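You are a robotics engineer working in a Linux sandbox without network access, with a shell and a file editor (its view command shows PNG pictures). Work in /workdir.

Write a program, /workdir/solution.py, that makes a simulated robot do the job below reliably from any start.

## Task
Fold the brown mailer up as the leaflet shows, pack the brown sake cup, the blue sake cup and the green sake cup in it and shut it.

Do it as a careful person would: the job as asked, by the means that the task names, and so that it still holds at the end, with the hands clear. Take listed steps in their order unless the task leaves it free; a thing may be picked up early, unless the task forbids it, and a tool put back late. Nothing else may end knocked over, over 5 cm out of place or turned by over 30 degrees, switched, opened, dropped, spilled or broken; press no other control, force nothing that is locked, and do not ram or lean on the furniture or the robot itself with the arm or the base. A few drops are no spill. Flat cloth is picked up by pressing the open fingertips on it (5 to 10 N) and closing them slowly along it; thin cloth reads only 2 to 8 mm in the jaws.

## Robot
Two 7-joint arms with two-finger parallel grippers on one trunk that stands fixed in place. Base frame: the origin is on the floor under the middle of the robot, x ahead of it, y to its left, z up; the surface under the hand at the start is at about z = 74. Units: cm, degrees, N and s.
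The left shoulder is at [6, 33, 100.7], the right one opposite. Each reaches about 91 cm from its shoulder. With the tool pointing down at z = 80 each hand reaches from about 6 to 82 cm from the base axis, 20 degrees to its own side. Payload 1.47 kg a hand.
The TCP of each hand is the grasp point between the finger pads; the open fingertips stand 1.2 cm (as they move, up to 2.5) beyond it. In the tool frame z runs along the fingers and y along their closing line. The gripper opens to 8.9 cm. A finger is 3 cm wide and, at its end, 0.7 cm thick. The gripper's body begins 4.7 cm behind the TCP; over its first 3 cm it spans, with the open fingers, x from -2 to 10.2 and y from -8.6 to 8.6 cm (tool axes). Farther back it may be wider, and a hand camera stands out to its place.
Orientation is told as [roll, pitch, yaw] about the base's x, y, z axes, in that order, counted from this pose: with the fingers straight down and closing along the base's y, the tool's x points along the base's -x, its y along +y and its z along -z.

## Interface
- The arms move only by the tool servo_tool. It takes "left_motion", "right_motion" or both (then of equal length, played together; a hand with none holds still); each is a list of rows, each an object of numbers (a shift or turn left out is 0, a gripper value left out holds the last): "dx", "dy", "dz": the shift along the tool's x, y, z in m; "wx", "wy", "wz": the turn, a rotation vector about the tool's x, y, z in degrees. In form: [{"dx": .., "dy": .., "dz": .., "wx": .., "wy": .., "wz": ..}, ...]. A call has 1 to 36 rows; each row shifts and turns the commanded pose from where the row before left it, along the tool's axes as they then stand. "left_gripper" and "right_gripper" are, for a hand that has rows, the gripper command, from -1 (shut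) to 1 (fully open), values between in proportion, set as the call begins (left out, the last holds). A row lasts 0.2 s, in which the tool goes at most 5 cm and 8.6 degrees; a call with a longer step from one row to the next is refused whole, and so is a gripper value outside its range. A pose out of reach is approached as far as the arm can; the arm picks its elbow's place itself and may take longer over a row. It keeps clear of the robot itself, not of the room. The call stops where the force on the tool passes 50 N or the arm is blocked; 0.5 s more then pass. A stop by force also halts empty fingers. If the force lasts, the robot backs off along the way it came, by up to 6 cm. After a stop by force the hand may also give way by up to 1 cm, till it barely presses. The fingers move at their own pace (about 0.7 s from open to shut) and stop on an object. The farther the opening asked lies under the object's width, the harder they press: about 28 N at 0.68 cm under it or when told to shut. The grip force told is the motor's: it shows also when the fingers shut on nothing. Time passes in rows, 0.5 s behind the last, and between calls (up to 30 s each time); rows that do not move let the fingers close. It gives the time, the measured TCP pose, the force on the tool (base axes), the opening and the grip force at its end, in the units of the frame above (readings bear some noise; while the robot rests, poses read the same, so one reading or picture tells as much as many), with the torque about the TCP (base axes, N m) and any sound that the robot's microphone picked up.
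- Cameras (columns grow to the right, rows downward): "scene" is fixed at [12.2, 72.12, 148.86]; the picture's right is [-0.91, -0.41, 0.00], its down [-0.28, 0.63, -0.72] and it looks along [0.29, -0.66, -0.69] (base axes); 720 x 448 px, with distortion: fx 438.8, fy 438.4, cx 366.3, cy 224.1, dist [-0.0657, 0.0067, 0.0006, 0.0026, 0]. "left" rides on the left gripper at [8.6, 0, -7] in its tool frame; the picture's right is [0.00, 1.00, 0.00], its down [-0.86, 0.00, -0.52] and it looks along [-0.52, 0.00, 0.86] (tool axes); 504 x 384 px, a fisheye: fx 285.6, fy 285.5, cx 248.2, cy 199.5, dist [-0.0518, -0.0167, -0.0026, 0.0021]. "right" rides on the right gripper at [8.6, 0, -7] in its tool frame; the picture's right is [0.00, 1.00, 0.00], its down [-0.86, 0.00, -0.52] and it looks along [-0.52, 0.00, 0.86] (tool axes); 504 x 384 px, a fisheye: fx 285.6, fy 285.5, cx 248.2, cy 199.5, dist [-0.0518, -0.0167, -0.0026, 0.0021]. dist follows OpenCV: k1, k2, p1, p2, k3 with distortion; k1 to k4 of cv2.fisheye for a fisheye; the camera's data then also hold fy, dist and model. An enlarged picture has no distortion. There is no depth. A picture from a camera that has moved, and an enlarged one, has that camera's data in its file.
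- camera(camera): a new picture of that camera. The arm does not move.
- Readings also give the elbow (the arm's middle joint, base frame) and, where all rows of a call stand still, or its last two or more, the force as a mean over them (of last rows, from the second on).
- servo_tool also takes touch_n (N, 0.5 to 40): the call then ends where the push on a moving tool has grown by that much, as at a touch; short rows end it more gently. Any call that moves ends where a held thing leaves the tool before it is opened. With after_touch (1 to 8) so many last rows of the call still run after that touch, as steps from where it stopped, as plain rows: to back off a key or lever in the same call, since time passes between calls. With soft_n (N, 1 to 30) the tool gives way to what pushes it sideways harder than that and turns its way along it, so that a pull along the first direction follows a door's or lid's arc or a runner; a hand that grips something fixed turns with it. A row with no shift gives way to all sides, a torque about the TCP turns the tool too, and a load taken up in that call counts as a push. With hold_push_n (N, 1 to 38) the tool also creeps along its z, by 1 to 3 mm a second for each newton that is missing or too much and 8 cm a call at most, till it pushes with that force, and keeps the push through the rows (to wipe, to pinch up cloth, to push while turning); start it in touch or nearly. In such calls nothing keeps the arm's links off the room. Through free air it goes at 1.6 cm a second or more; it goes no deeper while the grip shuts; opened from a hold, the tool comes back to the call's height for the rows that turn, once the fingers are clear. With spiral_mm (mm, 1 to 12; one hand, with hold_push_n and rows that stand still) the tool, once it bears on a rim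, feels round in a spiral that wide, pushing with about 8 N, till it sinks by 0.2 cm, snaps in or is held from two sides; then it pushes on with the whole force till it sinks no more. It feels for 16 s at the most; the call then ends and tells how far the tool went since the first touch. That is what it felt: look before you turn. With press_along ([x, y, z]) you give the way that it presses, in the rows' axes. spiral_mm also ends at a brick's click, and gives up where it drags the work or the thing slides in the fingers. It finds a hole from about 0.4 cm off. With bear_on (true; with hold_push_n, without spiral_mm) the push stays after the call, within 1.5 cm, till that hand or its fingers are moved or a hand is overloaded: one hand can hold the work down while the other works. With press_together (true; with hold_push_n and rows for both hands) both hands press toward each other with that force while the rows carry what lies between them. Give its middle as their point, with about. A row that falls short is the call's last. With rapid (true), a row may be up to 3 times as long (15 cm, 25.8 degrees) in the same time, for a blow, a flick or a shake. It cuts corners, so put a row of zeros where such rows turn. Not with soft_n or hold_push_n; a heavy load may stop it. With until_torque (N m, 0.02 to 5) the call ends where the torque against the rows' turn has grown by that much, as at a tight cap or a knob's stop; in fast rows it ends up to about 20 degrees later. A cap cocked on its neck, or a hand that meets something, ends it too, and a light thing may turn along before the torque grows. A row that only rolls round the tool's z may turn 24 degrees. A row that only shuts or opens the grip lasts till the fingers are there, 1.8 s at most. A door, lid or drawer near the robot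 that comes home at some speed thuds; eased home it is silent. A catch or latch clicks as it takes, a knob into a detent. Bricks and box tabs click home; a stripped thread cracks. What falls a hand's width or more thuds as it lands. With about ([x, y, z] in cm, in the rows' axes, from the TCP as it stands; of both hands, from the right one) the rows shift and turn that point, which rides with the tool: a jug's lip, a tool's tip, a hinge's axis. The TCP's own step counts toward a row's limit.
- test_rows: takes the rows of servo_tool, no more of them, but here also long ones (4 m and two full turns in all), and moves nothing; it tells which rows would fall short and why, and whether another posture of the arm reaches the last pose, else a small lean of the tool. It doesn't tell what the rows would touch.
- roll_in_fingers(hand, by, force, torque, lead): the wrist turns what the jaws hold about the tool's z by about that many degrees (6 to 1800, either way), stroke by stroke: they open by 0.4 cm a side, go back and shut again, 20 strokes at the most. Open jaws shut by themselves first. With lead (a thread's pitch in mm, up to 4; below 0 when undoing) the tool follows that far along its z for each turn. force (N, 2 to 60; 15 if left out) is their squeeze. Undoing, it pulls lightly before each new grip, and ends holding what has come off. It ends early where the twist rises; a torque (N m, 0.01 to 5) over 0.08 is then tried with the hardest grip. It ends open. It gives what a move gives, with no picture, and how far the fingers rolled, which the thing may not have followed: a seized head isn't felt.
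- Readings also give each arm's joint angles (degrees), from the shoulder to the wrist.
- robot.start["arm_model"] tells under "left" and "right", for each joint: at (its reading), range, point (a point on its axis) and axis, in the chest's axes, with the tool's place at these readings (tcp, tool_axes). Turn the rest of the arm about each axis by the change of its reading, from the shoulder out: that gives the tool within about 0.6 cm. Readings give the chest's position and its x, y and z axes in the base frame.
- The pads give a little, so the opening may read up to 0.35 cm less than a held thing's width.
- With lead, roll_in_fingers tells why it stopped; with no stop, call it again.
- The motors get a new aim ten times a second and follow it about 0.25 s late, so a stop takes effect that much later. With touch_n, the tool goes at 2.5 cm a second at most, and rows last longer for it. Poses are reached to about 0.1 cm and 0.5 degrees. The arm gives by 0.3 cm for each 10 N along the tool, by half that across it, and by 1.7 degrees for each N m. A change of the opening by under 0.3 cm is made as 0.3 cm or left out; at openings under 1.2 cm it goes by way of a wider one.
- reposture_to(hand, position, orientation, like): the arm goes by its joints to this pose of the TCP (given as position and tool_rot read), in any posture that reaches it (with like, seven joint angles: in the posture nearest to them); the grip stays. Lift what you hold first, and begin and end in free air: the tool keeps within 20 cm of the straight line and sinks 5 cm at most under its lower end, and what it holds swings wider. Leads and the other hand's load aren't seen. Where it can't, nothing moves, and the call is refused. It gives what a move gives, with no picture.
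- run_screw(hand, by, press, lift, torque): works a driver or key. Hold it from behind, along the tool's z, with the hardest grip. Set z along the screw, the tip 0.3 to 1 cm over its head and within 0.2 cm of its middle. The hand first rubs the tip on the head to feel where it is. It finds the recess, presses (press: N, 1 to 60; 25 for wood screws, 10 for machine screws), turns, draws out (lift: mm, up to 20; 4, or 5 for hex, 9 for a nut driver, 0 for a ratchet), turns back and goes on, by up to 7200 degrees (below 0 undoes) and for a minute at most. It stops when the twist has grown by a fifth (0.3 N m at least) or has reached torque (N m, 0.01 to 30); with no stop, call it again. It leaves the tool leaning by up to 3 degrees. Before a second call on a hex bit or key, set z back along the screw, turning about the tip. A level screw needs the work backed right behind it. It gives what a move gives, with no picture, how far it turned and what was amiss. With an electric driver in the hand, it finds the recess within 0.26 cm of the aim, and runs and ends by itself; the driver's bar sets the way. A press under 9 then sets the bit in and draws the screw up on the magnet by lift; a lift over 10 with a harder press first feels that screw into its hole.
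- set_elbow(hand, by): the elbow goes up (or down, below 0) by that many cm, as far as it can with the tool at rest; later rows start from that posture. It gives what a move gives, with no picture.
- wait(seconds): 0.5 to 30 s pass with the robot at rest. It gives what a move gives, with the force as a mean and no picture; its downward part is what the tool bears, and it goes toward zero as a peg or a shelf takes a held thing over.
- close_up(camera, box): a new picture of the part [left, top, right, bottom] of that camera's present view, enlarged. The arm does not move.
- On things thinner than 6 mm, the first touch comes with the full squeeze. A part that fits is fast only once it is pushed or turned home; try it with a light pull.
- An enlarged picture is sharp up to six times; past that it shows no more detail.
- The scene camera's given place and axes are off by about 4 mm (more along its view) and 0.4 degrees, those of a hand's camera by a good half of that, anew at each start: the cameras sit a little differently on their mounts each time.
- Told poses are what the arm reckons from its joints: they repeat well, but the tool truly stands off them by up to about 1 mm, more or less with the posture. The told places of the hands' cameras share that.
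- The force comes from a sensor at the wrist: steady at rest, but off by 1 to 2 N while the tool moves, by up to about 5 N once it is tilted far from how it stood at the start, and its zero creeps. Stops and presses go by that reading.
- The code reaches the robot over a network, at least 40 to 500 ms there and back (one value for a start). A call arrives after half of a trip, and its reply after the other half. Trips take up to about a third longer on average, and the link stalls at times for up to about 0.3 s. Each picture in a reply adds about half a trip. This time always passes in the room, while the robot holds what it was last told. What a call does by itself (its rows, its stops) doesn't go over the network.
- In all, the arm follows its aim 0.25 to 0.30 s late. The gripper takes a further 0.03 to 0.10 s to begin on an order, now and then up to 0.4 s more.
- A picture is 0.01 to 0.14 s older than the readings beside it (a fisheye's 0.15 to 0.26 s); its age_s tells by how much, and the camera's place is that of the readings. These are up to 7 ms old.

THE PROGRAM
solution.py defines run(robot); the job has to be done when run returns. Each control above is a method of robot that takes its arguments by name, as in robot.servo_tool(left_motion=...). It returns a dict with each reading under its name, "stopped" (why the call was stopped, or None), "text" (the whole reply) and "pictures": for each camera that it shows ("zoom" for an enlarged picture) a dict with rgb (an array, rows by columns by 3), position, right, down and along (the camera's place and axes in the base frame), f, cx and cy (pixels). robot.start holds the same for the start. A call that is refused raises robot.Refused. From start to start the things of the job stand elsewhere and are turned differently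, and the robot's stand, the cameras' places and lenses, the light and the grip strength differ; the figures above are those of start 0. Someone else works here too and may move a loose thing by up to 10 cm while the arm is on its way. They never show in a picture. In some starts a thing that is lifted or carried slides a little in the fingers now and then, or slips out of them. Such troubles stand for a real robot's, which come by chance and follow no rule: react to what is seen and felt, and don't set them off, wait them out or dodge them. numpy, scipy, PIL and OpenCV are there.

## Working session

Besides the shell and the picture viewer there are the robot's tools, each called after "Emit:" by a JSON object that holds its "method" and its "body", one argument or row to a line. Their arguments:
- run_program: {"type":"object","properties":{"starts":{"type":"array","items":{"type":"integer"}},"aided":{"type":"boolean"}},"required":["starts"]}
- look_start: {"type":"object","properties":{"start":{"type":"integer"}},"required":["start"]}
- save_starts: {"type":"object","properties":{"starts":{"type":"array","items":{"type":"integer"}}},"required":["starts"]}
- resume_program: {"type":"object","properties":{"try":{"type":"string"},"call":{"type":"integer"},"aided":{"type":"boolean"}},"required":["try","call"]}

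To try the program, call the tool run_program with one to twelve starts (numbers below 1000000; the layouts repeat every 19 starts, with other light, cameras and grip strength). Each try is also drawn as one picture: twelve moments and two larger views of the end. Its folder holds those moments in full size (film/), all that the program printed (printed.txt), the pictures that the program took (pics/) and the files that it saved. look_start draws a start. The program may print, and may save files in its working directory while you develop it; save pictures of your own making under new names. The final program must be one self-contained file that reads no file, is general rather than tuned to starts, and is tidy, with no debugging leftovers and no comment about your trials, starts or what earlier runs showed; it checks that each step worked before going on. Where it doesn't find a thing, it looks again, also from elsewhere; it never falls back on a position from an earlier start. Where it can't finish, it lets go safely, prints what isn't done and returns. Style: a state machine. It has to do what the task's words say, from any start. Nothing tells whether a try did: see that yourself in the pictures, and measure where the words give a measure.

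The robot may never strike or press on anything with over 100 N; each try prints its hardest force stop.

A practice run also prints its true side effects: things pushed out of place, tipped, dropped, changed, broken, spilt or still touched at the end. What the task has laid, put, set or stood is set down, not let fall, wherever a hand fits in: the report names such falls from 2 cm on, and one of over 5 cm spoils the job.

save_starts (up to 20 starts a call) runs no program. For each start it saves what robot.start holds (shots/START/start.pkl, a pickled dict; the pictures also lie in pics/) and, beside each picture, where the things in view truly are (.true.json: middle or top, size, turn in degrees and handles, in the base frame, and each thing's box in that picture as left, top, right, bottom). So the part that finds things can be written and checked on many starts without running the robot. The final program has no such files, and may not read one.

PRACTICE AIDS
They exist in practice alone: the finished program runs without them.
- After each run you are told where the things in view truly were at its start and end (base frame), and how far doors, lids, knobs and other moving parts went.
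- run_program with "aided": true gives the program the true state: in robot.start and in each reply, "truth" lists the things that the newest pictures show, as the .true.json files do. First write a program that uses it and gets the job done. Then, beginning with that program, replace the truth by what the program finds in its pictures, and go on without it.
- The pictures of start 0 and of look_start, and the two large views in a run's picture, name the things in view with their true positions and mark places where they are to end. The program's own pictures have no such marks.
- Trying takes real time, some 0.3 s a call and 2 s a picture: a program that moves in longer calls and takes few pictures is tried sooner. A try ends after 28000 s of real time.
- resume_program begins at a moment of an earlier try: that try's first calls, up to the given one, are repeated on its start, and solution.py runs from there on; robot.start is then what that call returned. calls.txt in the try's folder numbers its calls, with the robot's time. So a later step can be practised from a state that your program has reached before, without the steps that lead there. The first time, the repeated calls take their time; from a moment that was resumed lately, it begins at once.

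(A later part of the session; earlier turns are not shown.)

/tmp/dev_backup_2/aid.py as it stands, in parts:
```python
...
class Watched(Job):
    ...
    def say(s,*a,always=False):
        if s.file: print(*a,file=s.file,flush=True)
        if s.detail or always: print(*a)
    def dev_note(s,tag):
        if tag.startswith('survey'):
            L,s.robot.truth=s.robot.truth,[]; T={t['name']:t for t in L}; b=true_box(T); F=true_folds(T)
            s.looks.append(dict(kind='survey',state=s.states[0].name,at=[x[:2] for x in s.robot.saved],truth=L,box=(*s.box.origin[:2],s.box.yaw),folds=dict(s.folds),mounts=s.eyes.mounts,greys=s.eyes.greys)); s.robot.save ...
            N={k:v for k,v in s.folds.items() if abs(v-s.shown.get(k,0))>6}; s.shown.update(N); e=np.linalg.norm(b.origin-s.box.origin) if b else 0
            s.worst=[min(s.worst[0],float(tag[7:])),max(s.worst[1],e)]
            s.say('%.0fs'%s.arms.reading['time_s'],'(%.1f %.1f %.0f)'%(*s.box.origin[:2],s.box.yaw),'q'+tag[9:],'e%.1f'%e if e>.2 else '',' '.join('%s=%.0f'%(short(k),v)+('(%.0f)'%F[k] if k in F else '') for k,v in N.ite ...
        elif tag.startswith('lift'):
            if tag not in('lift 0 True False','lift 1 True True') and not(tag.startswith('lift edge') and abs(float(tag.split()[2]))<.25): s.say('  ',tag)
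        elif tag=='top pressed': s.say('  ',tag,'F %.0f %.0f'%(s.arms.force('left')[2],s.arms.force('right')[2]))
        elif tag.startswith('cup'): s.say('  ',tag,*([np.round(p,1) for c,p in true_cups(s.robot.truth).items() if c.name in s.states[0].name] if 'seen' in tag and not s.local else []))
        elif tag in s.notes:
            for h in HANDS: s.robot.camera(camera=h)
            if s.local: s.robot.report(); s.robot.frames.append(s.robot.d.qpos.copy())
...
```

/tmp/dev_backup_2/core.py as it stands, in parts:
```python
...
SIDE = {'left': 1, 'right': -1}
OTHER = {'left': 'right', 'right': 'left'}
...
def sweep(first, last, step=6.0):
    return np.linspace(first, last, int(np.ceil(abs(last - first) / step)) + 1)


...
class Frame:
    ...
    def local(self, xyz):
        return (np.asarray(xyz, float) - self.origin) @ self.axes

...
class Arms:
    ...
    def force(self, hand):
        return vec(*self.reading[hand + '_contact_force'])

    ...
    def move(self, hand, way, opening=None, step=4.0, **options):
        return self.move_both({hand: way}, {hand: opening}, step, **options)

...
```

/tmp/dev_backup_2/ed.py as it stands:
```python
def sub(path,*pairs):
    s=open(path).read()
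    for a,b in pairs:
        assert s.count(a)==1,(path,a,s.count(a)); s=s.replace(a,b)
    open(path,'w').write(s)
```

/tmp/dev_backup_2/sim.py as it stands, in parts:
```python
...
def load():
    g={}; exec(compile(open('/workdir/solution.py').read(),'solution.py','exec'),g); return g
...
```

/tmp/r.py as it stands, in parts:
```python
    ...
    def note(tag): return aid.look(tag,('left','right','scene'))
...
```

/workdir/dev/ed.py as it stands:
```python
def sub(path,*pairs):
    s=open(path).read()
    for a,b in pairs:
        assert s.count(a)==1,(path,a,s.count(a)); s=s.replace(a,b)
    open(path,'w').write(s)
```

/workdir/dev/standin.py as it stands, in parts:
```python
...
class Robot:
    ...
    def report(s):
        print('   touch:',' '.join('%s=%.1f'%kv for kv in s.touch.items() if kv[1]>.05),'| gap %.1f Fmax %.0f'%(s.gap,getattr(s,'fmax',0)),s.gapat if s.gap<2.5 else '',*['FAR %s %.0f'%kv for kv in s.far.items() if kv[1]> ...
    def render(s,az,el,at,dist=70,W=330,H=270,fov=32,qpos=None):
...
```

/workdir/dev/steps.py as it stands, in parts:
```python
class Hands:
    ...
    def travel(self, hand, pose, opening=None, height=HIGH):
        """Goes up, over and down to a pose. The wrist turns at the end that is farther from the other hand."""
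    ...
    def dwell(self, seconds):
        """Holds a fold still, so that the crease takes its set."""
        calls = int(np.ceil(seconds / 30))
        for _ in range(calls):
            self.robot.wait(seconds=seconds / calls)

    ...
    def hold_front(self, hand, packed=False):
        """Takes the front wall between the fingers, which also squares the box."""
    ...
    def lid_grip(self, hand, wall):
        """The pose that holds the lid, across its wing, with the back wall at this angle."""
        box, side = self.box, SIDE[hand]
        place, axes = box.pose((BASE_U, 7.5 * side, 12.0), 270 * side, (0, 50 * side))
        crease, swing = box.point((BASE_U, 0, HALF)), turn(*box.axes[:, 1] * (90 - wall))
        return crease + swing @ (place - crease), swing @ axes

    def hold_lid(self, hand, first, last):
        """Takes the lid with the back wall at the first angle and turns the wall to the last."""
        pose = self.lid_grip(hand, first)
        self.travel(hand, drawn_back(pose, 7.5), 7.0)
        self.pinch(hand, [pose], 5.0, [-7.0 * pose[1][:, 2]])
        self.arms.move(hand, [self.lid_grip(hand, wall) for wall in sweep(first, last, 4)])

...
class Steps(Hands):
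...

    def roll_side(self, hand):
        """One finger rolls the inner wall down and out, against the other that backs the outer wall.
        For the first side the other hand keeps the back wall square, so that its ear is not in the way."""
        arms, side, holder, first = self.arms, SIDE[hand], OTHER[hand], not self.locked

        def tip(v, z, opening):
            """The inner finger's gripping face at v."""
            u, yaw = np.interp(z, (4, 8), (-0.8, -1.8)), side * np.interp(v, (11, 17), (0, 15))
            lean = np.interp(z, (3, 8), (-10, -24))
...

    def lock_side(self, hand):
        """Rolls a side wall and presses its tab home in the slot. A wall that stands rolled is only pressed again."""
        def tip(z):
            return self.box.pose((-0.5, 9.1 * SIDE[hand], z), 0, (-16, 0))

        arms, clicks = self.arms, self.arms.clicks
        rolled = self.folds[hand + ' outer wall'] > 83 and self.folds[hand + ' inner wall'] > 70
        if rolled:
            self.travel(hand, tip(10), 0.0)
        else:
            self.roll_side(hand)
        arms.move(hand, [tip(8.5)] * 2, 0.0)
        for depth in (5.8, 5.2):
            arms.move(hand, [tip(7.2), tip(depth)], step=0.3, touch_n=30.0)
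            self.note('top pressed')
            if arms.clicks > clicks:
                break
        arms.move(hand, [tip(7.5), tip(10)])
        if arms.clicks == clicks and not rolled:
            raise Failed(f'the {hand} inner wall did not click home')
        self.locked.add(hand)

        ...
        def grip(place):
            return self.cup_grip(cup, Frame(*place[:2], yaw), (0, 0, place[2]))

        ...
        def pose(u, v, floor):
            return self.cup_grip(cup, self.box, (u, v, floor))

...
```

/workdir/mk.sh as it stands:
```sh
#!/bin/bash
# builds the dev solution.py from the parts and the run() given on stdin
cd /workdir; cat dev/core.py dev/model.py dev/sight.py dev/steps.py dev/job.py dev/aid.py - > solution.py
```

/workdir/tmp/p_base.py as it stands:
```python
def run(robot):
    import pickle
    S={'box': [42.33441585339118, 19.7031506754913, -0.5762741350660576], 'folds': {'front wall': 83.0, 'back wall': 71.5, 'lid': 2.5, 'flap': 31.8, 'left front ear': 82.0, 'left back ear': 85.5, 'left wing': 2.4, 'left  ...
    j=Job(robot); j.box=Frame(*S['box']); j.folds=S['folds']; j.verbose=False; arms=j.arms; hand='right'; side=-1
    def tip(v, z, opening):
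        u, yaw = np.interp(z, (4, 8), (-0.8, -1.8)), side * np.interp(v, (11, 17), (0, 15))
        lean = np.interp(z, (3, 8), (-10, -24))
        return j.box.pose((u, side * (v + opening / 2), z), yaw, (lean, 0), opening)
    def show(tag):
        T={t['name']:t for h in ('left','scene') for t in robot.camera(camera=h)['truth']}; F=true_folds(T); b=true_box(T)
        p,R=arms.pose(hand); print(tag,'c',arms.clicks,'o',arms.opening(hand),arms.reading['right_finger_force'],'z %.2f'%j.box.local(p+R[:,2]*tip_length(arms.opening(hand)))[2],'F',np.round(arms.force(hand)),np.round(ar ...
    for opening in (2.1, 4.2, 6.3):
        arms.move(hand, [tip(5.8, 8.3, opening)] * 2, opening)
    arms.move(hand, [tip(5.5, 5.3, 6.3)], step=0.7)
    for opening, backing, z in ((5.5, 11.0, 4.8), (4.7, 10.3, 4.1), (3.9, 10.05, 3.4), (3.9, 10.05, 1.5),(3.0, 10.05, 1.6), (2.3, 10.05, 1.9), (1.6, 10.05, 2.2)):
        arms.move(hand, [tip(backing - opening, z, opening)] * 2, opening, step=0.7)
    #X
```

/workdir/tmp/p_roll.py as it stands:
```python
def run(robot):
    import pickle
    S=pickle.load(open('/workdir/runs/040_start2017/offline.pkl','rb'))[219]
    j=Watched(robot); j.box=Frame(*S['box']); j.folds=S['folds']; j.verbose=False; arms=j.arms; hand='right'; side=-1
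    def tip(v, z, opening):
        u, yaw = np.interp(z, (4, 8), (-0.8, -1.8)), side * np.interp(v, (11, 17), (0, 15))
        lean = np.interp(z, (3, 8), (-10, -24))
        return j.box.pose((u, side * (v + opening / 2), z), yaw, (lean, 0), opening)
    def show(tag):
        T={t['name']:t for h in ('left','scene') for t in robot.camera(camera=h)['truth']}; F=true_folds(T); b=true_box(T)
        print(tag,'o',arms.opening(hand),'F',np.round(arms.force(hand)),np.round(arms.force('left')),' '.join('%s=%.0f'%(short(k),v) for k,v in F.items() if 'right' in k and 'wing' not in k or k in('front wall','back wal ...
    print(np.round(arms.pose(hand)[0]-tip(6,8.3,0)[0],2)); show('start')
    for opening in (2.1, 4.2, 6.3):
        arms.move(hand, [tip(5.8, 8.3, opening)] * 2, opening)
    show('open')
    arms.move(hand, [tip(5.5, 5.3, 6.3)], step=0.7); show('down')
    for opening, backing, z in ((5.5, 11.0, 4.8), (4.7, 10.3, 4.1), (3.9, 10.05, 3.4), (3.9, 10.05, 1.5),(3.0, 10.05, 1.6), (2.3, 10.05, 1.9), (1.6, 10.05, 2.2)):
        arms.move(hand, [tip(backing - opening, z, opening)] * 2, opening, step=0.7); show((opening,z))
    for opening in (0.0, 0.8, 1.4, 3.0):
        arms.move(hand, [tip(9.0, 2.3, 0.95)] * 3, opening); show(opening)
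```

```bash
cd /workdir && python3 - <<'EOF'
import sys; sys.path.insert(0,'dev')
from ed import sub
s=open('dev/steps.py').read()
a=s.index("    def roll_side(self, hand):"); b=s.index("    def lock_side(self, hand):")
s=s[:a]+'''    def straddle_side(self, hand, v, z, opening=0.0, tilt=0):
        """The pose with the outer fingertip's gripping face at v, leaning away from the lid and tilted outward."""
        side = SIDE[hand]
        u, lean = np.interp(z, (4, 8), (-0.8, -1.8)), np.interp(z, (3, 8), (-10, -24))
        yaw = side * np.interp(v - opening, (11, 17), (0, 15))
        return self.box.pose((u, side * v, z), yaw, (lean, side * tilt), opening, (0, side * opening / 2, 0))

    def roll_side(self, hand):
        """One finger rolls the inner wall down and out, against the other that backs the outer wall.
        For the first side the other hand keeps the back wall square, so that its ear is not in the way."""
        arms, holder, tip = self.arms, OTHER[hand], partial(self.straddle_side, hand)
        if self.folds[hand + ' wall top'] + self.folds[hand + ' inner wall'] < 60:
            near = (22.5, 6.5), (19.5, 7.0), (16.5, 9.2), (13.3, 10.3), (11.8, 10.4)
            over = (10.5, 10.5), (8, 9.8), (6.0, 8.3)
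            spread = (7.9, 8.3, 2.1), (10.0, 8.3, 4.2), (12.1, 8.3, 6.3), (11.8, 5.3, 6.3), (11.0, 4.8, 5.5)
        else:                          # it has been rolled and has sprung back, so it lies over the ears
            near = (16.5, 6.0, 5.3, 35), (15.3, 3.9, 5.3, 35), (12.2, 4.9, 5.3, 30)
            over, spread = [(10.3, 5.0, 5.3, 25)], [(10.3, 4.8, 5.3)]
        squeeze = ((10.3, 4.1, 4.7), (10.05, 3.4, 3.9), (10.05, 1.5, 3.9), (10.05, 1.6, 3.0), (10.05, 1.9, 2.3),
                   (10.05, 2.2, 1.6))
        if self.locked:
            self.hold_front(holder)
        else:
            self.hold_lid(holder, min(self.folds['back wall'], 83), 83)
        self.travel(hand, tip(*near[0]), (*near[0], 0.0)[2])
        arms.move(hand, [tip(*point) for point in near[1:]], step=1.0)
        if not self.locked:
            arms.move(holder, [self.lid_grip(holder, wall) for wall in (85, 87.5, 90)])
        arms.move(hand, [tip(*point) for point in over], step=1.0)
        self.note('roll 1')
        for point in (*spread, *squeeze):
            arms.move(hand, [tip(*point)] * 2, point[2], step=0.7)

    def seat_tab(self, hand):
        """Pinches the rolled wall, lightly at last, and draws the inner wall down by friction until its tab clicks."""
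        arms, clicks, tip = self.arms, self.arms.clicks, partial(self.straddle_side, hand)
        for push in (24.0, 30.0, 36.0):
            for opening in (0.0, 0.8):
                arms.move(hand, [tip(9.95, 2.3, 0.95)] * 3, opening)
            arms.move(hand, [tip(9.95, 2.3 - push / 14, 0.95)], step=0.25, touch_n=push)
            self.note('tab drawn')
            arms.move(hand, [arms.pose(hand)])
            arms.grip(hand, 1.4)
            if arms.clicks > clicks:
                break
        arms.move(hand, [tip(9.95, 2.3, 0.95)] * 3, 3.0)
        self.note('roll open')
        arms.move(hand, [tip(9.95, 9.5, 0.95)])

'''+s[b:]
open('dev/steps.py','w').write(s)
sub('dev/steps.py',("            self.roll_side(hand)\n","            self.roll_side(hand)\n            self.seat_tab(hand)\n"),("(-0.5, 9.1 * SIDE[hand], z)","(-0.5, 9.3 * SIDE[hand], z)"))
sub('dev/aid.py',("elif tag=='top pressed': s.say('  ',tag,'F %.0f %.0f'%(s.arms.force('left')[2],s.arms.force('right')[2]))","elif tag in('top pressed','tab drawn'): s.say('  ',tag,'F %.0f %.0f c%d'%(s.arms.force('left')[2],s.arms.force('right')[2],s.arms.clicks))"))
s=open('/workdir/tmp/p_base.py').read()
s=s[:s.index("    for opening in (2.1, 4.2, 6.3):")]
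open('/workdir/tmp/p_head.py','w').write(s)
open('/workdir/tmp/p_roll5.py','w').write(s+'''    j.note=show
    j.folds={k:0 for k in j.folds}; j.folds['back wall']=72; j.roll_side=lambda h:None
    show('start'); j.lock_side(hand); show('end')
''')
EOF
./mk.sh < tmp/p_roll5.py; grep -n "camera" runs/040_start2017/calls.txt | tail -8 | tr '\n' ' '
```

```text
181:181 550.4 s camera 183:183 551.7 s camera 219:219 621.8 s camera 221:221 623.1 s camera 257:257 693.3 s camera 259:259 694.6 s camera 296:296 765.6 s camera 298:298 766.9 s camera 
```

Emit:
{"method": "resume_program", "body": {
  "try": "040_start2017",
  "call": 202,
  "aided": true
}}

```text
start 2017: the program crashed; ended at 626 s after 35 calls; force stops 0; side effects: cup box lid is still touched; cup box left dust is still touched; picture: runs/045_start2017/film.png
truly, at the start (base frame, cm): brown mailer middle [36.3, 18.4, 74.1], turned -118.0 degrees; sake cup middle [44.1, -20.6, 76.8], turned -86.0 degrees; brown mailer inside top [36.6, 18.2, 74.3], turned -118.0 degrees; sake cup middle [35.6, -21.2, 76.8], turned -86.0 degrees; sake cup middle [27.1, -21.8, 76.8], turned -86.0 degrees; brown mailer back wall middle [43.6, 14.5, 74.1], turned to -0.0 degrees (shut 90.0, open 0.0); brown mailer lid middle [50.8, 10.7, 74.1], turned to -0.0 degrees (shut 90.0, open 0.0); brown mailer right back ear middle [37.9, 4.2, 74.1], turned to 0.0 degrees (shut 90.0, open 0.0); brown mailer right lid wing middle [45.6, 1.0, 74.1], turned to 0.0 degrees (shut 90.0, open 0.0); brown mailer left back ear middle [49.0, 25.0, 74.1], turned to 0.0 degrees (shut 90.0, open 0.0); brown mailer left lid wing middle [56.0, 20.4, 74.1], turned to 0.0 degrees (shut 90.0, open 0.0); brown mailer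 tuck flap middle [57.6, 7.0, 74.1], turned to -0.0 degrees (shut 90.0, open 0.0); brown mailer right outer wall middle [30.2, 7.0, 74.1], turned to -0.0 degrees (shut 90.0, open 0.0); brown mailer left outer wall middle [42.4, 29.9, 74.1], turned to -0.0 degrees (shut 90.0, open 0.0); brown mailer front wall middle [29.0, 22.3, 74.1], turned to 0.0 degrees (shut 90.0, open 0.0); brown mailer right wall top middle [28.5, 3.9, 74.1], turned to -0.0 degrees (shut 90.0, open 0.0)
truly, at the end (base frame, cm): brown mailer middle [42.1, 19.6, 74.2], turned -91.0 degrees; sake cup middle [44.1, -20.6, 76.8], turned -86.0 degrees; brown mailer inside top [42.5, 19.6, 74.4], turned -91.0 degrees; sake cup middle [35.6, -21.2, 76.8], turned -86.0 degrees; sake cup middle [27.1, -21.8, 76.8], turned -86.0 degrees; brown mailer left lid wing middle [47.6, 30.6, 85.4], turned to -0.0 degrees (shut 90.0, open 0.0); brown mailer right inner wall middle [42.0, 9.0, 80.7], turned to 66.2 degrees (shut 90.0, open 0.0); brown mailer right lid wing middle [47.3, 8.6, 85.6], turned to 0.1 degrees (shut 90.0, open 0.0); brown mailer right wall top middle [41.9, 6.0, 79.6], turned to 47.0 degrees (shut 90.0, open 0.0); brown mailer right front ear middle [38.7, 9.9, 77.5], turned to 84.5 degrees (shut 90.0, open 0.0); brown mailer lid middle [47.4, 19.6, 85.5], turned to 1.5 degrees (shut 90.0, open 0.0); brown mailer right back ear middle [45.0, 9.9, 77.3], turned to 85.1 degrees (shut 90.0, open 0.0); brown mailer right outer wall middle [42.0, 7.8, 76.8], turned to 52.5 degrees (shut 90.0, open 0.0); brown mailer left back ear middle [45.2, 29.6, 77.2], turned to 77.1 degrees (shut 90.0, open 0.0); brown mailer tuck flap middle [46.0, 19.7, 92.9], turned to 31.2 degrees (shut 90.0,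 open 0.0); brown mailer left front ear middle [38.9, 29.3, 77.4], turned to 85.4 degrees (shut 90.0, open 0.0)
truly, parts that move: brown mailer back wall turns from 90 (shut) to 0 (open) degrees: -0 at the start, -0 to 91.3 on the way, 88.4 at the end; brown mailer lid turns from 90 (shut) to 0 (open) degrees: -0 at the start, -1.5 to 2.7 on the way, 1.5 at the end; brown mailer right back ear turns from 90 (shut) to 0 (open) degrees: 0 at the start, 0 to 90 on the way, 85.1 at the end; brown mailer right lid wing turns from 90 (shut) to 0 (open) degrees: 0 at the start, 0 to 0.1 on the way, 0.1 at the end; brown mailer left back ear turns from 90 (shut) to 0 (open) degrees: 0 at the start, 0 to 77.1 on the way, 77.1 at the end; brown mailer left lid wing turns from 90 (shut) to 0 (open) degrees: 0 at the start, -0.3 to 1 on the way, -0 at the end; brown mailer tuck flap turns from 90 (shut) to 0 (open) degrees: -0 at the start, -0 to 31.2 on the way, 31.2 at the end; brown mailer right outer wall turns from 90 (shut) to 0 (open) degrees: -0 at the start, -0 to 90.4 on the way, 52.5 at the end
start c 0 o 1.68 3.6 z 2.13 F [-2. -2. -2.] [1. 2. 1.] Rin=98 Rout=89 Rtop=74
tab drawn c 0 o 0.91 6.3 z 1.28 F [-2. -5.  8.] [1. 4. 1.] Rin=111 Rout=90 Rtop=69
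tab drawn c 0 o 0.91 4.9 z 0.77 F [-1. -3.  6.] [0. 4. 1.] Rout=90 Rin=111 Rtop=69
tab drawn c 0 o 0.91 4.4 z 0.38 F [-1. -4.  8.] [ 0.  3. -0.] Rout=90 Rin=111 Rtop=69
roll open c 0 o 2.96 0.1 z 2.40 F [0. 1. 1.] [-0. -1.  0.] Rin=93 Rout=89 Rtop=69
top pressed c 0 o 0.0 20.6 z 6.90 F [-2.  1. 14.] [-0. -1. -0.] Rin=69 Rtop=49 Rout=57
top pressed c 0 o 0.0 20.3 z 6.82 F [-3.  3. 19.] [ 0. -2. -1.] Rin=71 Rtop=47 Rout=60
Traceback (most recent call last):
  File "solution.py", line 1257, in run
    show('start'); j.lock_side(hand); show('end')
                   ~~~~~~~~~~~^^^^^^
  File "solution.py", line 876, in lock_side
    raise Failed(f'the {hand} inner wall did not click home')
<run_path>.Failed: the right inner wall did not click home
```

```bash
cd /workdir && tail -36 runs/045_start2017/calls.txt | head -12 | tr '\n' ';' && python3 - <<'EOF'
s=open('/workdir/tmp/p_head.py').read().replace("'%s=%.0f'","'%s=%.1f'").replace("np.round(arms.force('left')),","'t%.1f'%arms.reading['time_s'],")
open('/workdir/tmp/p_head.py','w').write(s)
open('/workdir/tmp/p_roll6.py','w').write(s+'''    def drag(z0,zs,top):
        for z in zs:
            arms.move(hand, [tip(9.0, z0-z, 0.95)], step=0.15); show(-z)
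            if arms.force(hand)[2]>top or arms.clicks: break
        arms.move(hand, [arms.pose(hand)])
    arms.move(hand, [tip(9.0, 2.3, 0.95)] * 3, 0.0); show('shut')
    arms.move(hand, [tip(9.0, 2.3, 0.95)] * 3, 0.8); show(0.8)
    drag(2.3,(.5,.9,1.3,1.7),30)
    if not arms.clicks:
        arms.grip(hand,1.3); arms.move(hand, [tip(9.0, 2.6, 0.95)] * 2); show(1.3)
        arms.grip(hand,0.5); show(0.5)
        drag(2.6,(.8,1.3,1.7,2.0,2.3,2.6),34)
    if not arms.clicks:
        arms.grip(hand,1.3); arms.move(hand, [tip(9.0, 2.6, 0.95)] * 2); show(1.3)
        arms.grip(hand,0.0); show(0.0)
        drag(2.6,(1.3,1.7,2.0,2.3,2.6),36)
    arms.grip(hand,3.0); show('open')
''')
EOF
./mk.sh < tmp/p_roll6.py
```

```text
202 591.6 s servo_tool;203 591.6 s camera;204 591.8 s camera;205 593.1 s servo_tool;206 594.3 s servo_tool;207 596.3 s servo_tool;208 596.4 s camera;209 596.6 s camera;210 597.6 s servo_tool;211 599.0 s servo_tool;212 600.2 s servo_tool;213 602.0 s servo_tool;
```

Emit:
{"method": "resume_program", "body": {
  "try": "040_start2017",
  "call": 202,
  "aided": true
}}

```text
start 2017: the program ran to its end; ended at 633 s after 71 calls; force stops 0; side effects: cup box lid is still touched; cup box left dust is still touched; cup box right inner is still touched; picture: runs/046_start2017/film.png
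truly, at the start (base frame, cm): brown mailer middle [36.3, 18.4, 74.1], turned -118.0 degrees; sake cup middle [44.1, -20.6, 76.8], turned -86.0 degrees; brown mailer inside top [36.6, 18.2, 74.3], turned -118.0 degrees; sake cup middle [35.6, -21.2, 76.8], turned -86.0 degrees; sake cup middle [27.1, -21.8, 76.8], turned -86.0 degrees; brown mailer back wall middle [43.6, 14.5, 74.1], turned to -0.0 degrees (shut 90.0, open 0.0); brown mailer lid middle [50.8, 10.7, 74.1], turned to -0.0 degrees (shut 90.0, open 0.0); brown mailer right back ear middle [37.9, 4.2, 74.1], turned to 0.0 degrees (shut 90.0, open 0.0); brown mailer right lid wing middle [45.6, 1.0, 74.1], turned to 0.0 degrees (shut 90.0, open 0.0); brown mailer left back ear middle [49.0, 25.0, 74.1], turned to 0.0 degrees (shut 90.0, open 0.0); brown mailer left lid wing middle [56.0, 20.4, 74.1], turned to 0.0 degrees (shut 90.0, open 0.0); brown mailer tuck flap middle [57.6, 7.0, 74.1], turned to -0.0 degrees (shut 90.0, open 0.0); brown mailer right outer wall middle [30.2, 7.0, 74.1], turned to -0.0 degrees (shut 90.0, open 0.0); brown mailer left outer wall middle [42.4, 29.9, 74.1], turned to -0.0 degrees (shut 90.0, open 0.0); brown mailer front wall middle [29.0, 22.3, 74.1], turned to 0.0 degrees (shut 90.0, open 0.0); brown mailer right wall top middle [28.5, 3.9, 74.1], turned to -0.0 degrees (shut 90.0, open 0.0)
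truly, at the end (base frame, cm): brown mailer middle [42.2, 19.6, 74.2], turned -91.0 degrees; sake cup middle [44.1, -20.6, 76.8], turned -86.0 degrees; sake cup middle [27.1, -21.8, 76.8], turned -86.0 degrees; brown mailer right inner wall middle [42.1, 11.3, 77.8], turned to 91.1 degrees (shut 90.0, open 0.0); brown mailer right outer wall middle [42.1, 9.7, 77.3], turned to 88.6 degrees (shut 90.0, open 0.0); brown mailer right front ear middle [38.9, 10.1, 77.4], turned to 89.2 degrees (shut 90.0, open 0.0); brown mailer left lid wing middle [47.5, 30.5, 85.4], turned to 0.2 degrees (shut 90.0, open 0.0); brown mailer right wall top middle [42.1, 9.9, 80.6], turned to 70.7 degrees (shut 90.0, open 0.0); brown mailer lid middle [47.4, 19.5, 85.5], turned to -0.5 degrees (shut 90.0, open 0.0); brown mailer right lid wing middle [47.2, 8.5, 85.5], turned to 0.1 degrees (shut 90.0, open 0.0); brown mailer front wall middle [36.7, 19.7, 77.3], turned to 83.5 degrees (shut 90.0, open 0.0); brown mailer left back ear middle [45.3, 29.5, 77.1], turned to 77.1 degrees (shut 90.0, open 0.0); brown mailer tuck flap middle [46.0, 19.6, 92.8], turned to 31.2 degrees (shut 90.0, open 0.0); brown mailer back wall middle [47.4, 19.5, 77.3], turned to 90.2 degrees (shut 90.0, open 0.0); brown mailer left front ear middle [39.1, 29.3, 77.4], turned to 85.4 degrees (shut 90.0, open 0.0); brown mailer left outer wall middle [42.4, 32.6, 74.2], turned to 0.3 degrees (shut 90.0, open 0.0)
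truly, parts that move: brown mailer back wall turns from 90 (shut) to 0 (open) degrees: -0 at the start, -0 to 91.3 on the way, 90.2 at the end; brown mailer lid turns from 90 (shut) to 0 (open) degrees: -0 at the start, -1.6 to 5.8 on the way, -0.5 at the end; brown mailer right back ear turns from 90 (shut) to 0 (open) degrees: 0 at the start, 0 to 89.5 on the way, 89.5 at the end; brown mailer right lid wing turns from 90 (shut) to 0 (open) degrees: 0 at the start, 0 to 0.1 on the way, 0.1 at the end; brown mailer left back ear turns from 90 (shut) to 0 (open) degrees: 0 at the start, 0 to 77.1 on the way, 77.1 at the end; brown mailer left lid wing turns from 90 (shut) to 0 (open) degrees: 0 at the start, -0.1 to 0.7 on the way, 0.2 at the end; brown mailer tuck flap turns from 90 (shut) to 0 (open) degrees: -0 at the start, -0 to 31.2 on the way, 31.2 at the end; brown mailer right outer wall turns from 90 (shut) to 0 (open) degrees: -0 at the start, -0 to 90 on the way, 88.6 at the end
shut c 0 o 0.96 16.8 z 2.19 F [-2. -3. -2.] t592.8 Rin=110.5 Rout=90.0 Rtop=69.5
0.8 c 0 o 0.96 19.0 z 2.23 F [-2. -2. -2.] t594.8 Rin=110.7 Rout=90.0 Rtop=69.4
-0.5 c 0 o 0.96 18.9 z 2.13 F [-3. -3.  2.] t596.5 Rin=110.6 Rout=90.0 Rtop=69.5
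-0.9 c 0 o 0.91 19.0 z 1.91 F [-5. -5.  6.] t598.0 Rin=110.6 Rout=90.0 Rtop=69.5
-1.3 c 0 o 0.91 18.4 z 1.67 F [-5. -5.  9.] t599.5 Rin=110.6 Rout=90.0 Rtop=69.5
-1.7 c 0 o 0.91 18.6 z 1.66 F [-6. -8. 16.] t601.0 Rin=110.6 Rout=90.0 Rtop=69.5
1.3 c 0 o 1.28 3.5 z 2.52 F [-2. -2. -2.] t604.8 Rin=106.1 Rout=89.8 Rtop=69.7
0.5 c 0 o 0.96 14.0 z 2.48 F [-2. -3. -2.] t606.5 Rin=110.7 Rout=90.0 Rtop=69.3
-0.8 c 0 o 0.96 14.0 z 2.19 F [-4. -4.  3.] t608.6 Rin=110.6 Rout=90.0 Rtop=69.4
-1.3 c 0 o 0.91 13.8 z 1.82 F [-4. -4.  5.] t610.3 Rin=110.6 Rout=90.0 Rtop=69.4
-1.7 c 0 o 0.91 13.7 z 1.74 F [-5. -5. 10.] t611.8 Rin=110.6 Rout=90.0 Rtop=69.4
-2.0 c 0 o 0.91 13.9 z 1.73 F [-7. -8. 16.] t613.4 Rin=110.6 Rout=90.0 Rtop=69.4
-2.3 c 0 o 0.91 14.7 z 1.63 F [-6. -9. 20.] t614.7 Rin=110.5 Rout=90.0 Rtop=69.6
-2.6 c 0 o 0.91 17.6 z 1.42 F [-5. -9. 22.] t616.5 Rin=110.2 Rout=90.0 Rtop=69.9
1.3 c 0 o 1.31 2.0 z 2.56 F [-2. -2. -2.] t620.0 Rin=105.6 Rout=89.8 Rtop=69.8
0.0 c 0 o 0.96 21.0 z 2.54 F [-2. -3.  0.] t621.7 Rin=110.6 Rout=90.0 Rtop=69.4
-1.3 c 0 o 0.91 22.0 z 2.01 F [-5. -4.  8.] t624.4 Rin=110.5 Rout=90.0 Rtop=69.5
-1.7 c 0 o 0.91 21.4 z 1.67 F [-5. -4.  9.] t626.0 Rin=110.5 Rout=90.0 Rtop=69.5
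-2.0 c 0 o 0.96 20.9 z 1.55 F [-4. -4. 11.] t627.5 Rin=110.5 Rout=90.0 Rtop=69.5
-2.3 c 0 o 0.91 21.3 z 1.55 F [-6. -8. 18.] t628.8 Rin=110.5 Rout=90.0 Rtop=69.5
-2.6 c 0 o 0.91 21.6 z 1.55 F [-7. -9. 22.] t630.1 Rin=110.5 Rout=90.0 Rtop=69.6
open c 0 o 3.04 0.0 z 1.69 F [0. 1. 1.] t632.7 Rin=91.1 Rout=88.6 Rtop=70.7
```

```bash
cd /workdir; python3 - <<'EOF'
s=open('/workdir/tmp/p_head.py').read()
open('/workdir/tmp/p_roll7.py','w').write(s+'''    def drag(z0,zs,top):
        for z in zs:
            arms.move(hand, [tip(9.0, z0-z, 0.95)], step=0.15); show(-z)
            if arms.force(hand)[2]>top or arms.clicks: break
        arms.move(hand, [arms.pose(hand)])
    arms.move(hand, [tip(9.0, 2.3, 0.95)] * 3, 0.0); show('shut')
    arms.move(hand, [tip(8.6, 2.3, 2.0)] * 2, 2.0)
    arms.move(hand, [tip(8.55, 3.4, 2.0)], step=0.5); show('up')
    for k in np.linspace(0,1,7)[1:]:
        arms.move(hand, [tip(8.55+k*0.9, 3.4-k*2.4, 2.0)], step=0.12); show('%.2f'%(8.55+k*.9))
    arms.move(hand, [tip(8.7, 1.2, 2.0),tip(8.5, 2.5, 2.0)], step=0.5); show('back')
    arms.move(hand, [tip(9.0, 2.5, 0.95)] * 3, 0.0); show('shut')
    drag(2.5,(1.0,1.5,1.9,2.3),30)
    arms.grip(hand,3.0); show('open')
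''')
EOF
./mk.sh < tmp/p_roll7.py
```

```text
(no output)
```

Emit:
{"method": "resume_program", "body": {
  "try": "040_start2017",
  "call": 202,
  "aided": true
}}

```text
start 2017: the program ran to its end; ended at 619 s after 47 calls; force stops 0; side effects: cup box lid is still touched; cup box left dust is still touched; picture: runs/047_start2017/film.png
truly, at the start (base frame, cm): brown mailer middle [36.3, 18.4, 74.1], turned -118.0 degrees; sake cup middle [44.1, -20.6, 76.8], turned -86.0 degrees; brown mailer inside top [36.6, 18.2, 74.3], turned -118.0 degrees; sake cup middle [35.6, -21.2, 76.8], turned -86.0 degrees; sake cup middle [27.1, -21.8, 76.8], turned -86.0 degrees; brown mailer back wall middle [43.6, 14.5, 74.1], turned to -0.0 degrees (shut 90.0, open 0.0); brown mailer lid middle [50.8, 10.7, 74.1], turned to -0.0 degrees (shut 90.0, open 0.0); brown mailer right back ear middle [37.9, 4.2, 74.1], turned to 0.0 degrees (shut 90.0, open 0.0); brown mailer right lid wing middle [45.6, 1.0, 74.1], turned to 0.0 degrees (shut 90.0, open 0.0); brown mailer left back ear middle [49.0, 25.0, 74.1], turned to 0.0 degrees (shut 90.0, open 0.0); brown mailer left lid wing middle [56.0, 20.4, 74.1], turned to 0.0 degrees (shut 90.0, open 0.0); brown mailer tuck flap middle [57.6, 7.0, 74.1], turned to -0.0 degrees (shut 90.0, open 0.0); brown mailer right outer wall middle [30.2, 7.0, 74.1], turned to -0.0 degrees (shut 90.0, open 0.0); brown mailer left outer wall middle [42.4, 29.9, 74.1], turned to -0.0 degrees (shut 90.0, open 0.0); brown mailer front wall middle [29.0, 22.3, 74.1], turned to 0.0 degrees (shut 90.0, open 0.0); brown mailer right wall top middle [28.5, 3.9, 74.1], turned to -0.0 degrees (shut 90.0, open 0.0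)
truly, at the end (base frame, cm): brown mailer middle [42.3, 19.6, 74.2], turned -91.0 degrees; sake cup middle [44.1, -20.6, 76.8], turned -86.0 degrees; sake cup middle [27.1, -21.8, 76.8], turned -86.0 degrees; brown mailer right inner wall middle [42.2, 10.5, 77.5], turned to 97.6 degrees (shut 90.0, open 0.0); brown mailer right outer wall middle [42.2, 9.8, 77.3], turned to 89.6 degrees (shut 90.0, open 0.0); brown mailer right wall top middle [42.2, 10.1, 80.5], turned to 81.7 degrees (shut 90.0, open 0.0); brown mailer right front ear middle [39.3, 10.2, 77.2], turned to 89.4 degrees (shut 90.0, open 0.0); brown mailer left lid wing middle [47.5, 30.6, 85.4], turned to 0.1 degrees (shut 90.0, open 0.0); brown mailer right lid wing middle [47.3, 8.6, 85.4], turned to 0.1 degrees (shut 90.0, open 0.0); brown mailer lid middle [47.4, 19.6, 85.4], turned to -1.0 degrees (shut 90.0, open 0.0); brown mailer front wall middle [37.1, 19.7, 77.3], turned to 88.3 degrees (shut 90.0, open 0.0); brown mailer left back ear middle [45.4, 29.6, 77.1], turned to 77.1 degrees (shut 90.0, open 0.0); brown mailer tuck flap middle [46.0, 19.6, 92.8], turned to 31.2 degrees (shut 90.0, open 0.0); brown mailer back wall middle [47.4, 19.6, 77.3], turned to 91.0 degrees (shut 90.0, open 0.0); brown mailer left front ear middle [39.5, 29.3, 77.2], turned to 85.4 degrees (shut 90.0, open 0.0); brown mailer left outer wall middle [42.5, 32.6, 74.2], turned to 0.6 degrees (shut 90.0, open 0.0)
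truly, parts that move: brown mailer back wall turns from 90 (shut) to 0 (open) degrees: -0 at the start, -0 to 91.3 on the way, 91 at the end; brown mailer lid turns from 90 (shut) to 0 (open) degrees: -0 at the start, -1 to 2.3 on the way, -1 at the end; brown mailer right back ear turns from 90 (shut) to 0 (open) degrees: 0 at the start, 0 to 0 on the way, 0 at the end; brown mailer right lid wing turns from 90 (shut) to 0 (open) degrees: 0 at the start, 0 to 0.1 on the way, 0.1 at the end; brown mailer left back ear turns from 90 (shut) to 0 (open) degrees: 0 at the start, 0 to 77.1 on the way, 77.1 at the end; brown mailer left lid wing turns from 90 (shut) to 0 (open) degrees: 0 at the start, -0.7 to 0.1 on the way, 0.1 at the end; brown mailer tuck flap turns from 90 (shut) to 0 (open) degrees: -0 at the start, -0 to 31.2 on the way, 31.2 at the end; brown mailer right outer wall turns from 90 (shut) to 0 (open) degrees: -0 at the start, -0 to 90.4 on the way, 89.6 at the end
shut c 0 o 0.96 16.8 z 2.19 F [-2. -3. -2.] t592.8 Rin=110.5 Rout=90.0 Rtop=69.5
up c 0 o 1.95 0.8 z 3.49 F [-0.  2.  0.] t595.4 Rtop=71.2 Rin=93.2 Rout=88.8
8.70 c 0 o 1.95 0.8 z 3.09 F [-0.  2.  0.] t597.1 Rtop=74.6 Rin=93.0 Rout=89.0
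8.85 c 0 o 2.0 1.4 z 2.75 F [-0.  3.  3.] t598.8 Rtop=76.8 Rin=93.4 Rout=89.1
9.00 c 0 o 2.0 2.0 z 2.47 F [-0.  4.  4.] t600.5 Rtop=76.8 Rin=93.4 Rout=89.1
9.15 c 0 o 2.03 2.6 z 2.17 F [0. 6. 5.] t602.2 Rin=93.6 Rout=89.1 Rtop=76.8
9.30 c 0 o 2.08 2.4 z 1.94 F [1. 7. 6.] t603.9 Rin=93.9 Rout=89.1 Rtop=76.6
9.45 c 0 o 2.08 3.6 z 1.65 F [-0.  8.  7.] t605.6 Rin=94.4 Rout=89.2 Rtop=76.3
back c 0 o 1.95 0.3 z 2.48 F [-1.  1. -0.] t607.5 Rin=92.9 Rtop=74.8 Rout=89.0
shut c 0 o 0.96 25.9 z 2.42 F [-2. -2.  0.] t609.4 Rin=109.8 Rtop=70.3 Rout=90.0
-1.0 c 0 o 0.96 25.8 z 2.38 F [-5. -6. 15.] t611.7 Rin=109.7 Rtop=70.4 Rout=90.3
-1.5 c 0 o 0.96 25.7 z 2.36 F [ -8. -11.  24.] t613.4 Rin=109.1 Rtop=70.9 Rout=90.3
-1.9 c 0 o 0.96 26.2 z 2.34 F [ -9. -12.  29.] t614.9 Rin=107.9 Rtop=72.3 Rout=90.3
-2.3 c 1 o 0.96 26.1 z 2.22 F [-10. -14.  34.] t616.4 Rin=98.6 Rout=90.4 Rtop=81.8
open c 1 o 3.04 0.0 z 2.25 F [-0.  0.  0.] t618.9 Rin=97.6 Rout=89.6 Rtop=81.7
```

```bash
cd /workdir; python3 - <<'EOF'
import sys; sys.path.insert(0,'dev')
from ed import sub
s=open('dev/steps.py').read()
a=s.index("    def seat_tab(self, hand):"); b=s.index("    def lock_side(self, hand):")
s=s[:a]+'''    def seat_tab(self, hand):
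        """Squeezes the rolled wall flat, then pinches it anew and draws the inner wall down until its tab clicks."""
        arms, clicks, tip = self.arms, self.arms.clicks, partial(self.straddle_side, hand)
        for z, opening in ((1.6, 3.0), (1.9, 2.3), (2.2, 1.6)):
            arms.move(hand, [tip(10.05, z, opening)] * 2, opening, step=0.7)
        arms.move(hand, [tip(9.95, 2.3, 0.95)] * 3, 0.0)
        self.note('squeezed')
        for opening in (0.8, 0.0, 0.5, 0.0):
            arms.grip(hand, 2.0)
            arms.move(hand, [tip(10.5, 2.5, 2.0)], step=0.7)
            self.note('opened')
            arms.move(hand, [tip(9.95, 2.5, 0.95)] * 3, opening)
            for z in sweep(1.6, -0.2, 0.3):
                if arms.clicks == clicks and np.linalg.norm(arms.force(hand)) < 40:
                    arms.move(hand, [tip(9.95, z, 0.95)], step=0.3)
            self.note('tab drawn')
            arms.move(hand, [arms.pose(hand)], step=1.0)
            if arms.clicks > clicks:
                break
        arms.grip(hand, 3.0)
        self.note('roll open')
        arms.move(hand, [tip(9.95, 3.0, 0.95), tip(9.95, 9.5, 0.95)])

'''+s[b:]
open('dev/steps.py','w').write(s)
sub('dev/steps.py',("""        squeeze = ((10.3, 4.1, 4.7), (10.05, 3.4, 3.9), (10.05, 1.5, 3.9), (10.05, 1.6, 3.0), (10.05, 1.9, 2.3),
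                   (10.05, 2.2, 1.6))
""",""),("""        for point in (*spread, *squeeze):
            arms.move(hand, [tip(*point)] * 2, point[2], step=0.7)
""","""        for point in (*spread, (10.3, 4.1, 4.7), (10.05, 3.4, 3.9), (10.05, 1.5, 3.9)):
            arms.move(hand, [tip(*point)] * 2, point[2], step=0.7)
        self.dwell(30)
"""))
sub('dev/aid.py',("'F %.0f %.0f c%d'%(s.arms.force('left')[2],s.arms.force('right')[2],s.arms.clicks)","'F %.0f %.0f g %.0f %.0f c%d'%(s.arms.force('left')[2],s.arms.force('right')[2],s.arms.reading['left_finger_force'],s.arms.reading['right_finger_force'],s.arms.clicks)"))
s=open('/workdir/tmp/p_head.py').read()
open('/workdir/tmp/p_roll5.py','w').write(s+'''    j.note=show
    j.folds={k:0 for k in j.folds}; j.folds['back wall']=72; j.roll_side=lambda h:j.dwell(30)
    show('start'); j.lock_side(hand); show('end')
''')
EOF
./mk.sh < tmp/p_roll5.py
```

```text
(no output)
```

Emit:
{"method": "resume_program", "body": {
  "try": "040_start2017",
  "call": 199,
  "aided": true
}}

```text
start 2017: the program ran to its end; ended at 640 s after 31 calls; force stops 0; side effects: cup box lid is still touched; cup box left dust is still touched; picture: runs/048_start2017/film.png
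truly, at the start (base frame, cm): brown mailer middle [36.3, 18.4, 74.1], turned -118.0 degrees; sake cup middle [44.1, -20.6, 76.8], turned -86.0 degrees; brown mailer inside top [36.6, 18.2, 74.3], turned -118.0 degrees; sake cup middle [35.6, -21.2, 76.8], turned -86.0 degrees; sake cup middle [27.1, -21.8, 76.8], turned -86.0 degrees; brown mailer back wall middle [43.6, 14.5, 74.1], turned to -0.0 degrees (shut 90.0, open 0.0); brown mailer lid middle [50.8, 10.7, 74.1], turned to -0.0 degrees (shut 90.0, open 0.0); brown mailer right back ear middle [37.9, 4.2, 74.1], turned to 0.0 degrees (shut 90.0, open 0.0); brown mailer right lid wing middle [45.6, 1.0, 74.1], turned to 0.0 degrees (shut 90.0, open 0.0); brown mailer left back ear middle [49.0, 25.0, 74.1], turned to 0.0 degrees (shut 90.0, open 0.0); brown mailer left lid wing middle [56.0, 20.4, 74.1], turned to 0.0 degrees (shut 90.0, open 0.0); brown mailer tuck flap middle [57.6, 7.0, 74.1], turned to -0.0 degrees (shut 90.0, open 0.0); brown mailer right outer wall middle [30.2, 7.0, 74.1], turned to -0.0 degrees (shut 90.0, open 0.0); brown mailer left outer wall middle [42.4, 29.9, 74.1], turned to -0.0 degrees (shut 90.0, open 0.0); brown mailer front wall middle [29.0, 22.3, 74.1], turned to 0.0 degrees (shut 90.0, open 0.0); brown mailer right wall top middle [28.5, 3.9, 74.1], turned to -0.0 degrees (shut 90.0, open 0.0)
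truly, at the end (base frame, cm): brown mailer middle [42.3, 19.6, 74.2], turned -91.0 degrees; sake cup middle [44.1, -20.6, 76.8], turned -86.0 degrees; brown mailer inside top [42.7, 19.6, 74.3], turned -91.0 degrees; sake cup middle [35.6, -21.2, 76.8], turned -86.0 degrees; sake cup middle [27.1, -21.8, 76.8], turned -86.0 degrees; brown mailer left lid wing middle [47.5, 30.6, 85.4], turned to 0.1 degrees (shut 90.0, open 0.0); brown mailer right wall top middle [42.2, 10.1, 80.4], turned to 94.1 degrees (shut 90.0, open 0.0); brown mailer right lid wing middle [47.2, 8.6, 85.4], turned to 0.1 degrees (shut 90.0, open 0.0); brown mailer right inner wall middle [42.2, 10.5, 77.3], turned to 85.3 degrees (shut 90.0, open 0.0); brown mailer right outer wall middle [42.2, 9.8, 77.3], turned to 89.6 degrees (shut 90.0, open 0.0); brown mailer right front ear middle [39.2, 10.2, 77.2], turned to 89.4 degrees (shut 90.0, open 0.0); brown mailer lid middle [47.4, 19.6, 85.5], turned to -0.3 degrees (shut 90.0, open 0.0); brown mailer left back ear middle [45.3, 29.6, 77.1], turned to 77.1 degrees (shut 90.0, open 0.0); brown mailer tuck flap middle [45.9, 19.6, 92.8], turned to 31.2 degrees (shut 90.0, open 0.0); brown mailer left front ear middle [39.4, 29.3, 77.2], turned to 85.4 degrees (shut 90.0, open 0.0); brown mailer front wall middle [37.0, 19.7, 77.3], turned to 88.3 degrees (shut 90.0, open 0.0)
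truly, parts that move: brown mailer back wall turns from 90 (shut) to 0 (open) degrees: -0 at the start, -0 to 91.3 on the way, 90.4 at the end; brown mailer lid turns from 90 (shut) to 0 (open) degrees: -0 at the start, -0.3 to 1.6 on the way, -0.3 at the end; brown mailer right back ear turns from 90 (shut) to 0 (open) degrees: 0 at the start, 0 to 90 on the way, 89.5 at the end; brown mailer right lid wing turns from 90 (shut) to 0 (open) degrees: 0 at the start, 0 to 0.1 on the way, 0.1 at the end; brown mailer left back ear turns from 90 (shut) to 0 (open) degrees: 0 at the start, 0 to 77.1 on the way, 77.1 at the end; brown mailer left lid wing turns from 90 (shut) to 0 (open) degrees: 0 at the start, -0.3 to 0.6 on the way, 0.1 at the end; brown mailer tuck flap turns from 90 (shut) to 0 (open) degrees: -0 at the start, -0 to 31.2 on the way, 31.2 at the end; brown mailer right outer wall turns from 90 (shut) to 0 (open) degrees: -0 at the start, -0 to 90.4 on the way, 89.6 at the end
start c 0 o 3.92 1.0 z 1.50 F [-0. -0.  2.] t588.0 Rin=57.7 Rout=89.9 Rtop=91.3
squeezed c 0 o 0.96 13.7 z 2.11 F [-2. -3. -2.] t623.7 Rin=110.6 Rout=90.0 Rtop=69.4
opened c 0 o 1.95 0.7 z 2.47 F [-0.  2. -0.] t626.2 Rin=96.1 Rout=89.1 Rtop=72.0
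tab drawn c 1 o 0.91 11.2 z 1.83 F [-5. -7. 16.] t631.0 Rin=100.4 Rout=90.4 Rtop=79.9
roll open c 1 o 2.96 0.1 z 1.81 F [-0.  0.  0.] t633.5 Rin=99.2 Rout=89.6 Rtop=80.0
top pressed c 1 o 0.0 21.2 z 6.59 F [-2.  0. 12.] t638.7 Rtop=94.1 Rin=85.3 Rout=90.4
end c 1 o 0.0 21.0 z 9.88 F [-1.  1.  0.] t640.0 Rtop=94.1 Rin=85.3 Rout=89.6
```

```bash
cd /workdir; python3 - <<'EOF'
import pickle,re
S=pickle.load(open('/workdir/runs/040_start2017/offline.pkl','rb'))[259]
s=open('/workdir/tmp/p_head.py').read()
s=re.sub(r"    S=\{.*\n","    S="+repr(dict(box=[float(x) for x in S['box']],folds={k:round(float(v),1) for k,v in S['folds'].items()}))+"\n",s,1)
open('/workdir/tmp/p_roll8.py','w').write(s+'''    j.note=show
    def log(ways):
        if 'right' in ways and j.box.local(arms.pose(hand)[0])[2]<10 and arms.opening(hand)>3.5: show('')
    arms.log=log
    try: j.lock_side(hand)
    except Failed as e: print(e)
    show('end')
''')
EOF
./mk.sh < tmp/p_roll8.py
```

```text
<stdin>:4: DeprecationWarning: 'count' is passed as positional argument
```

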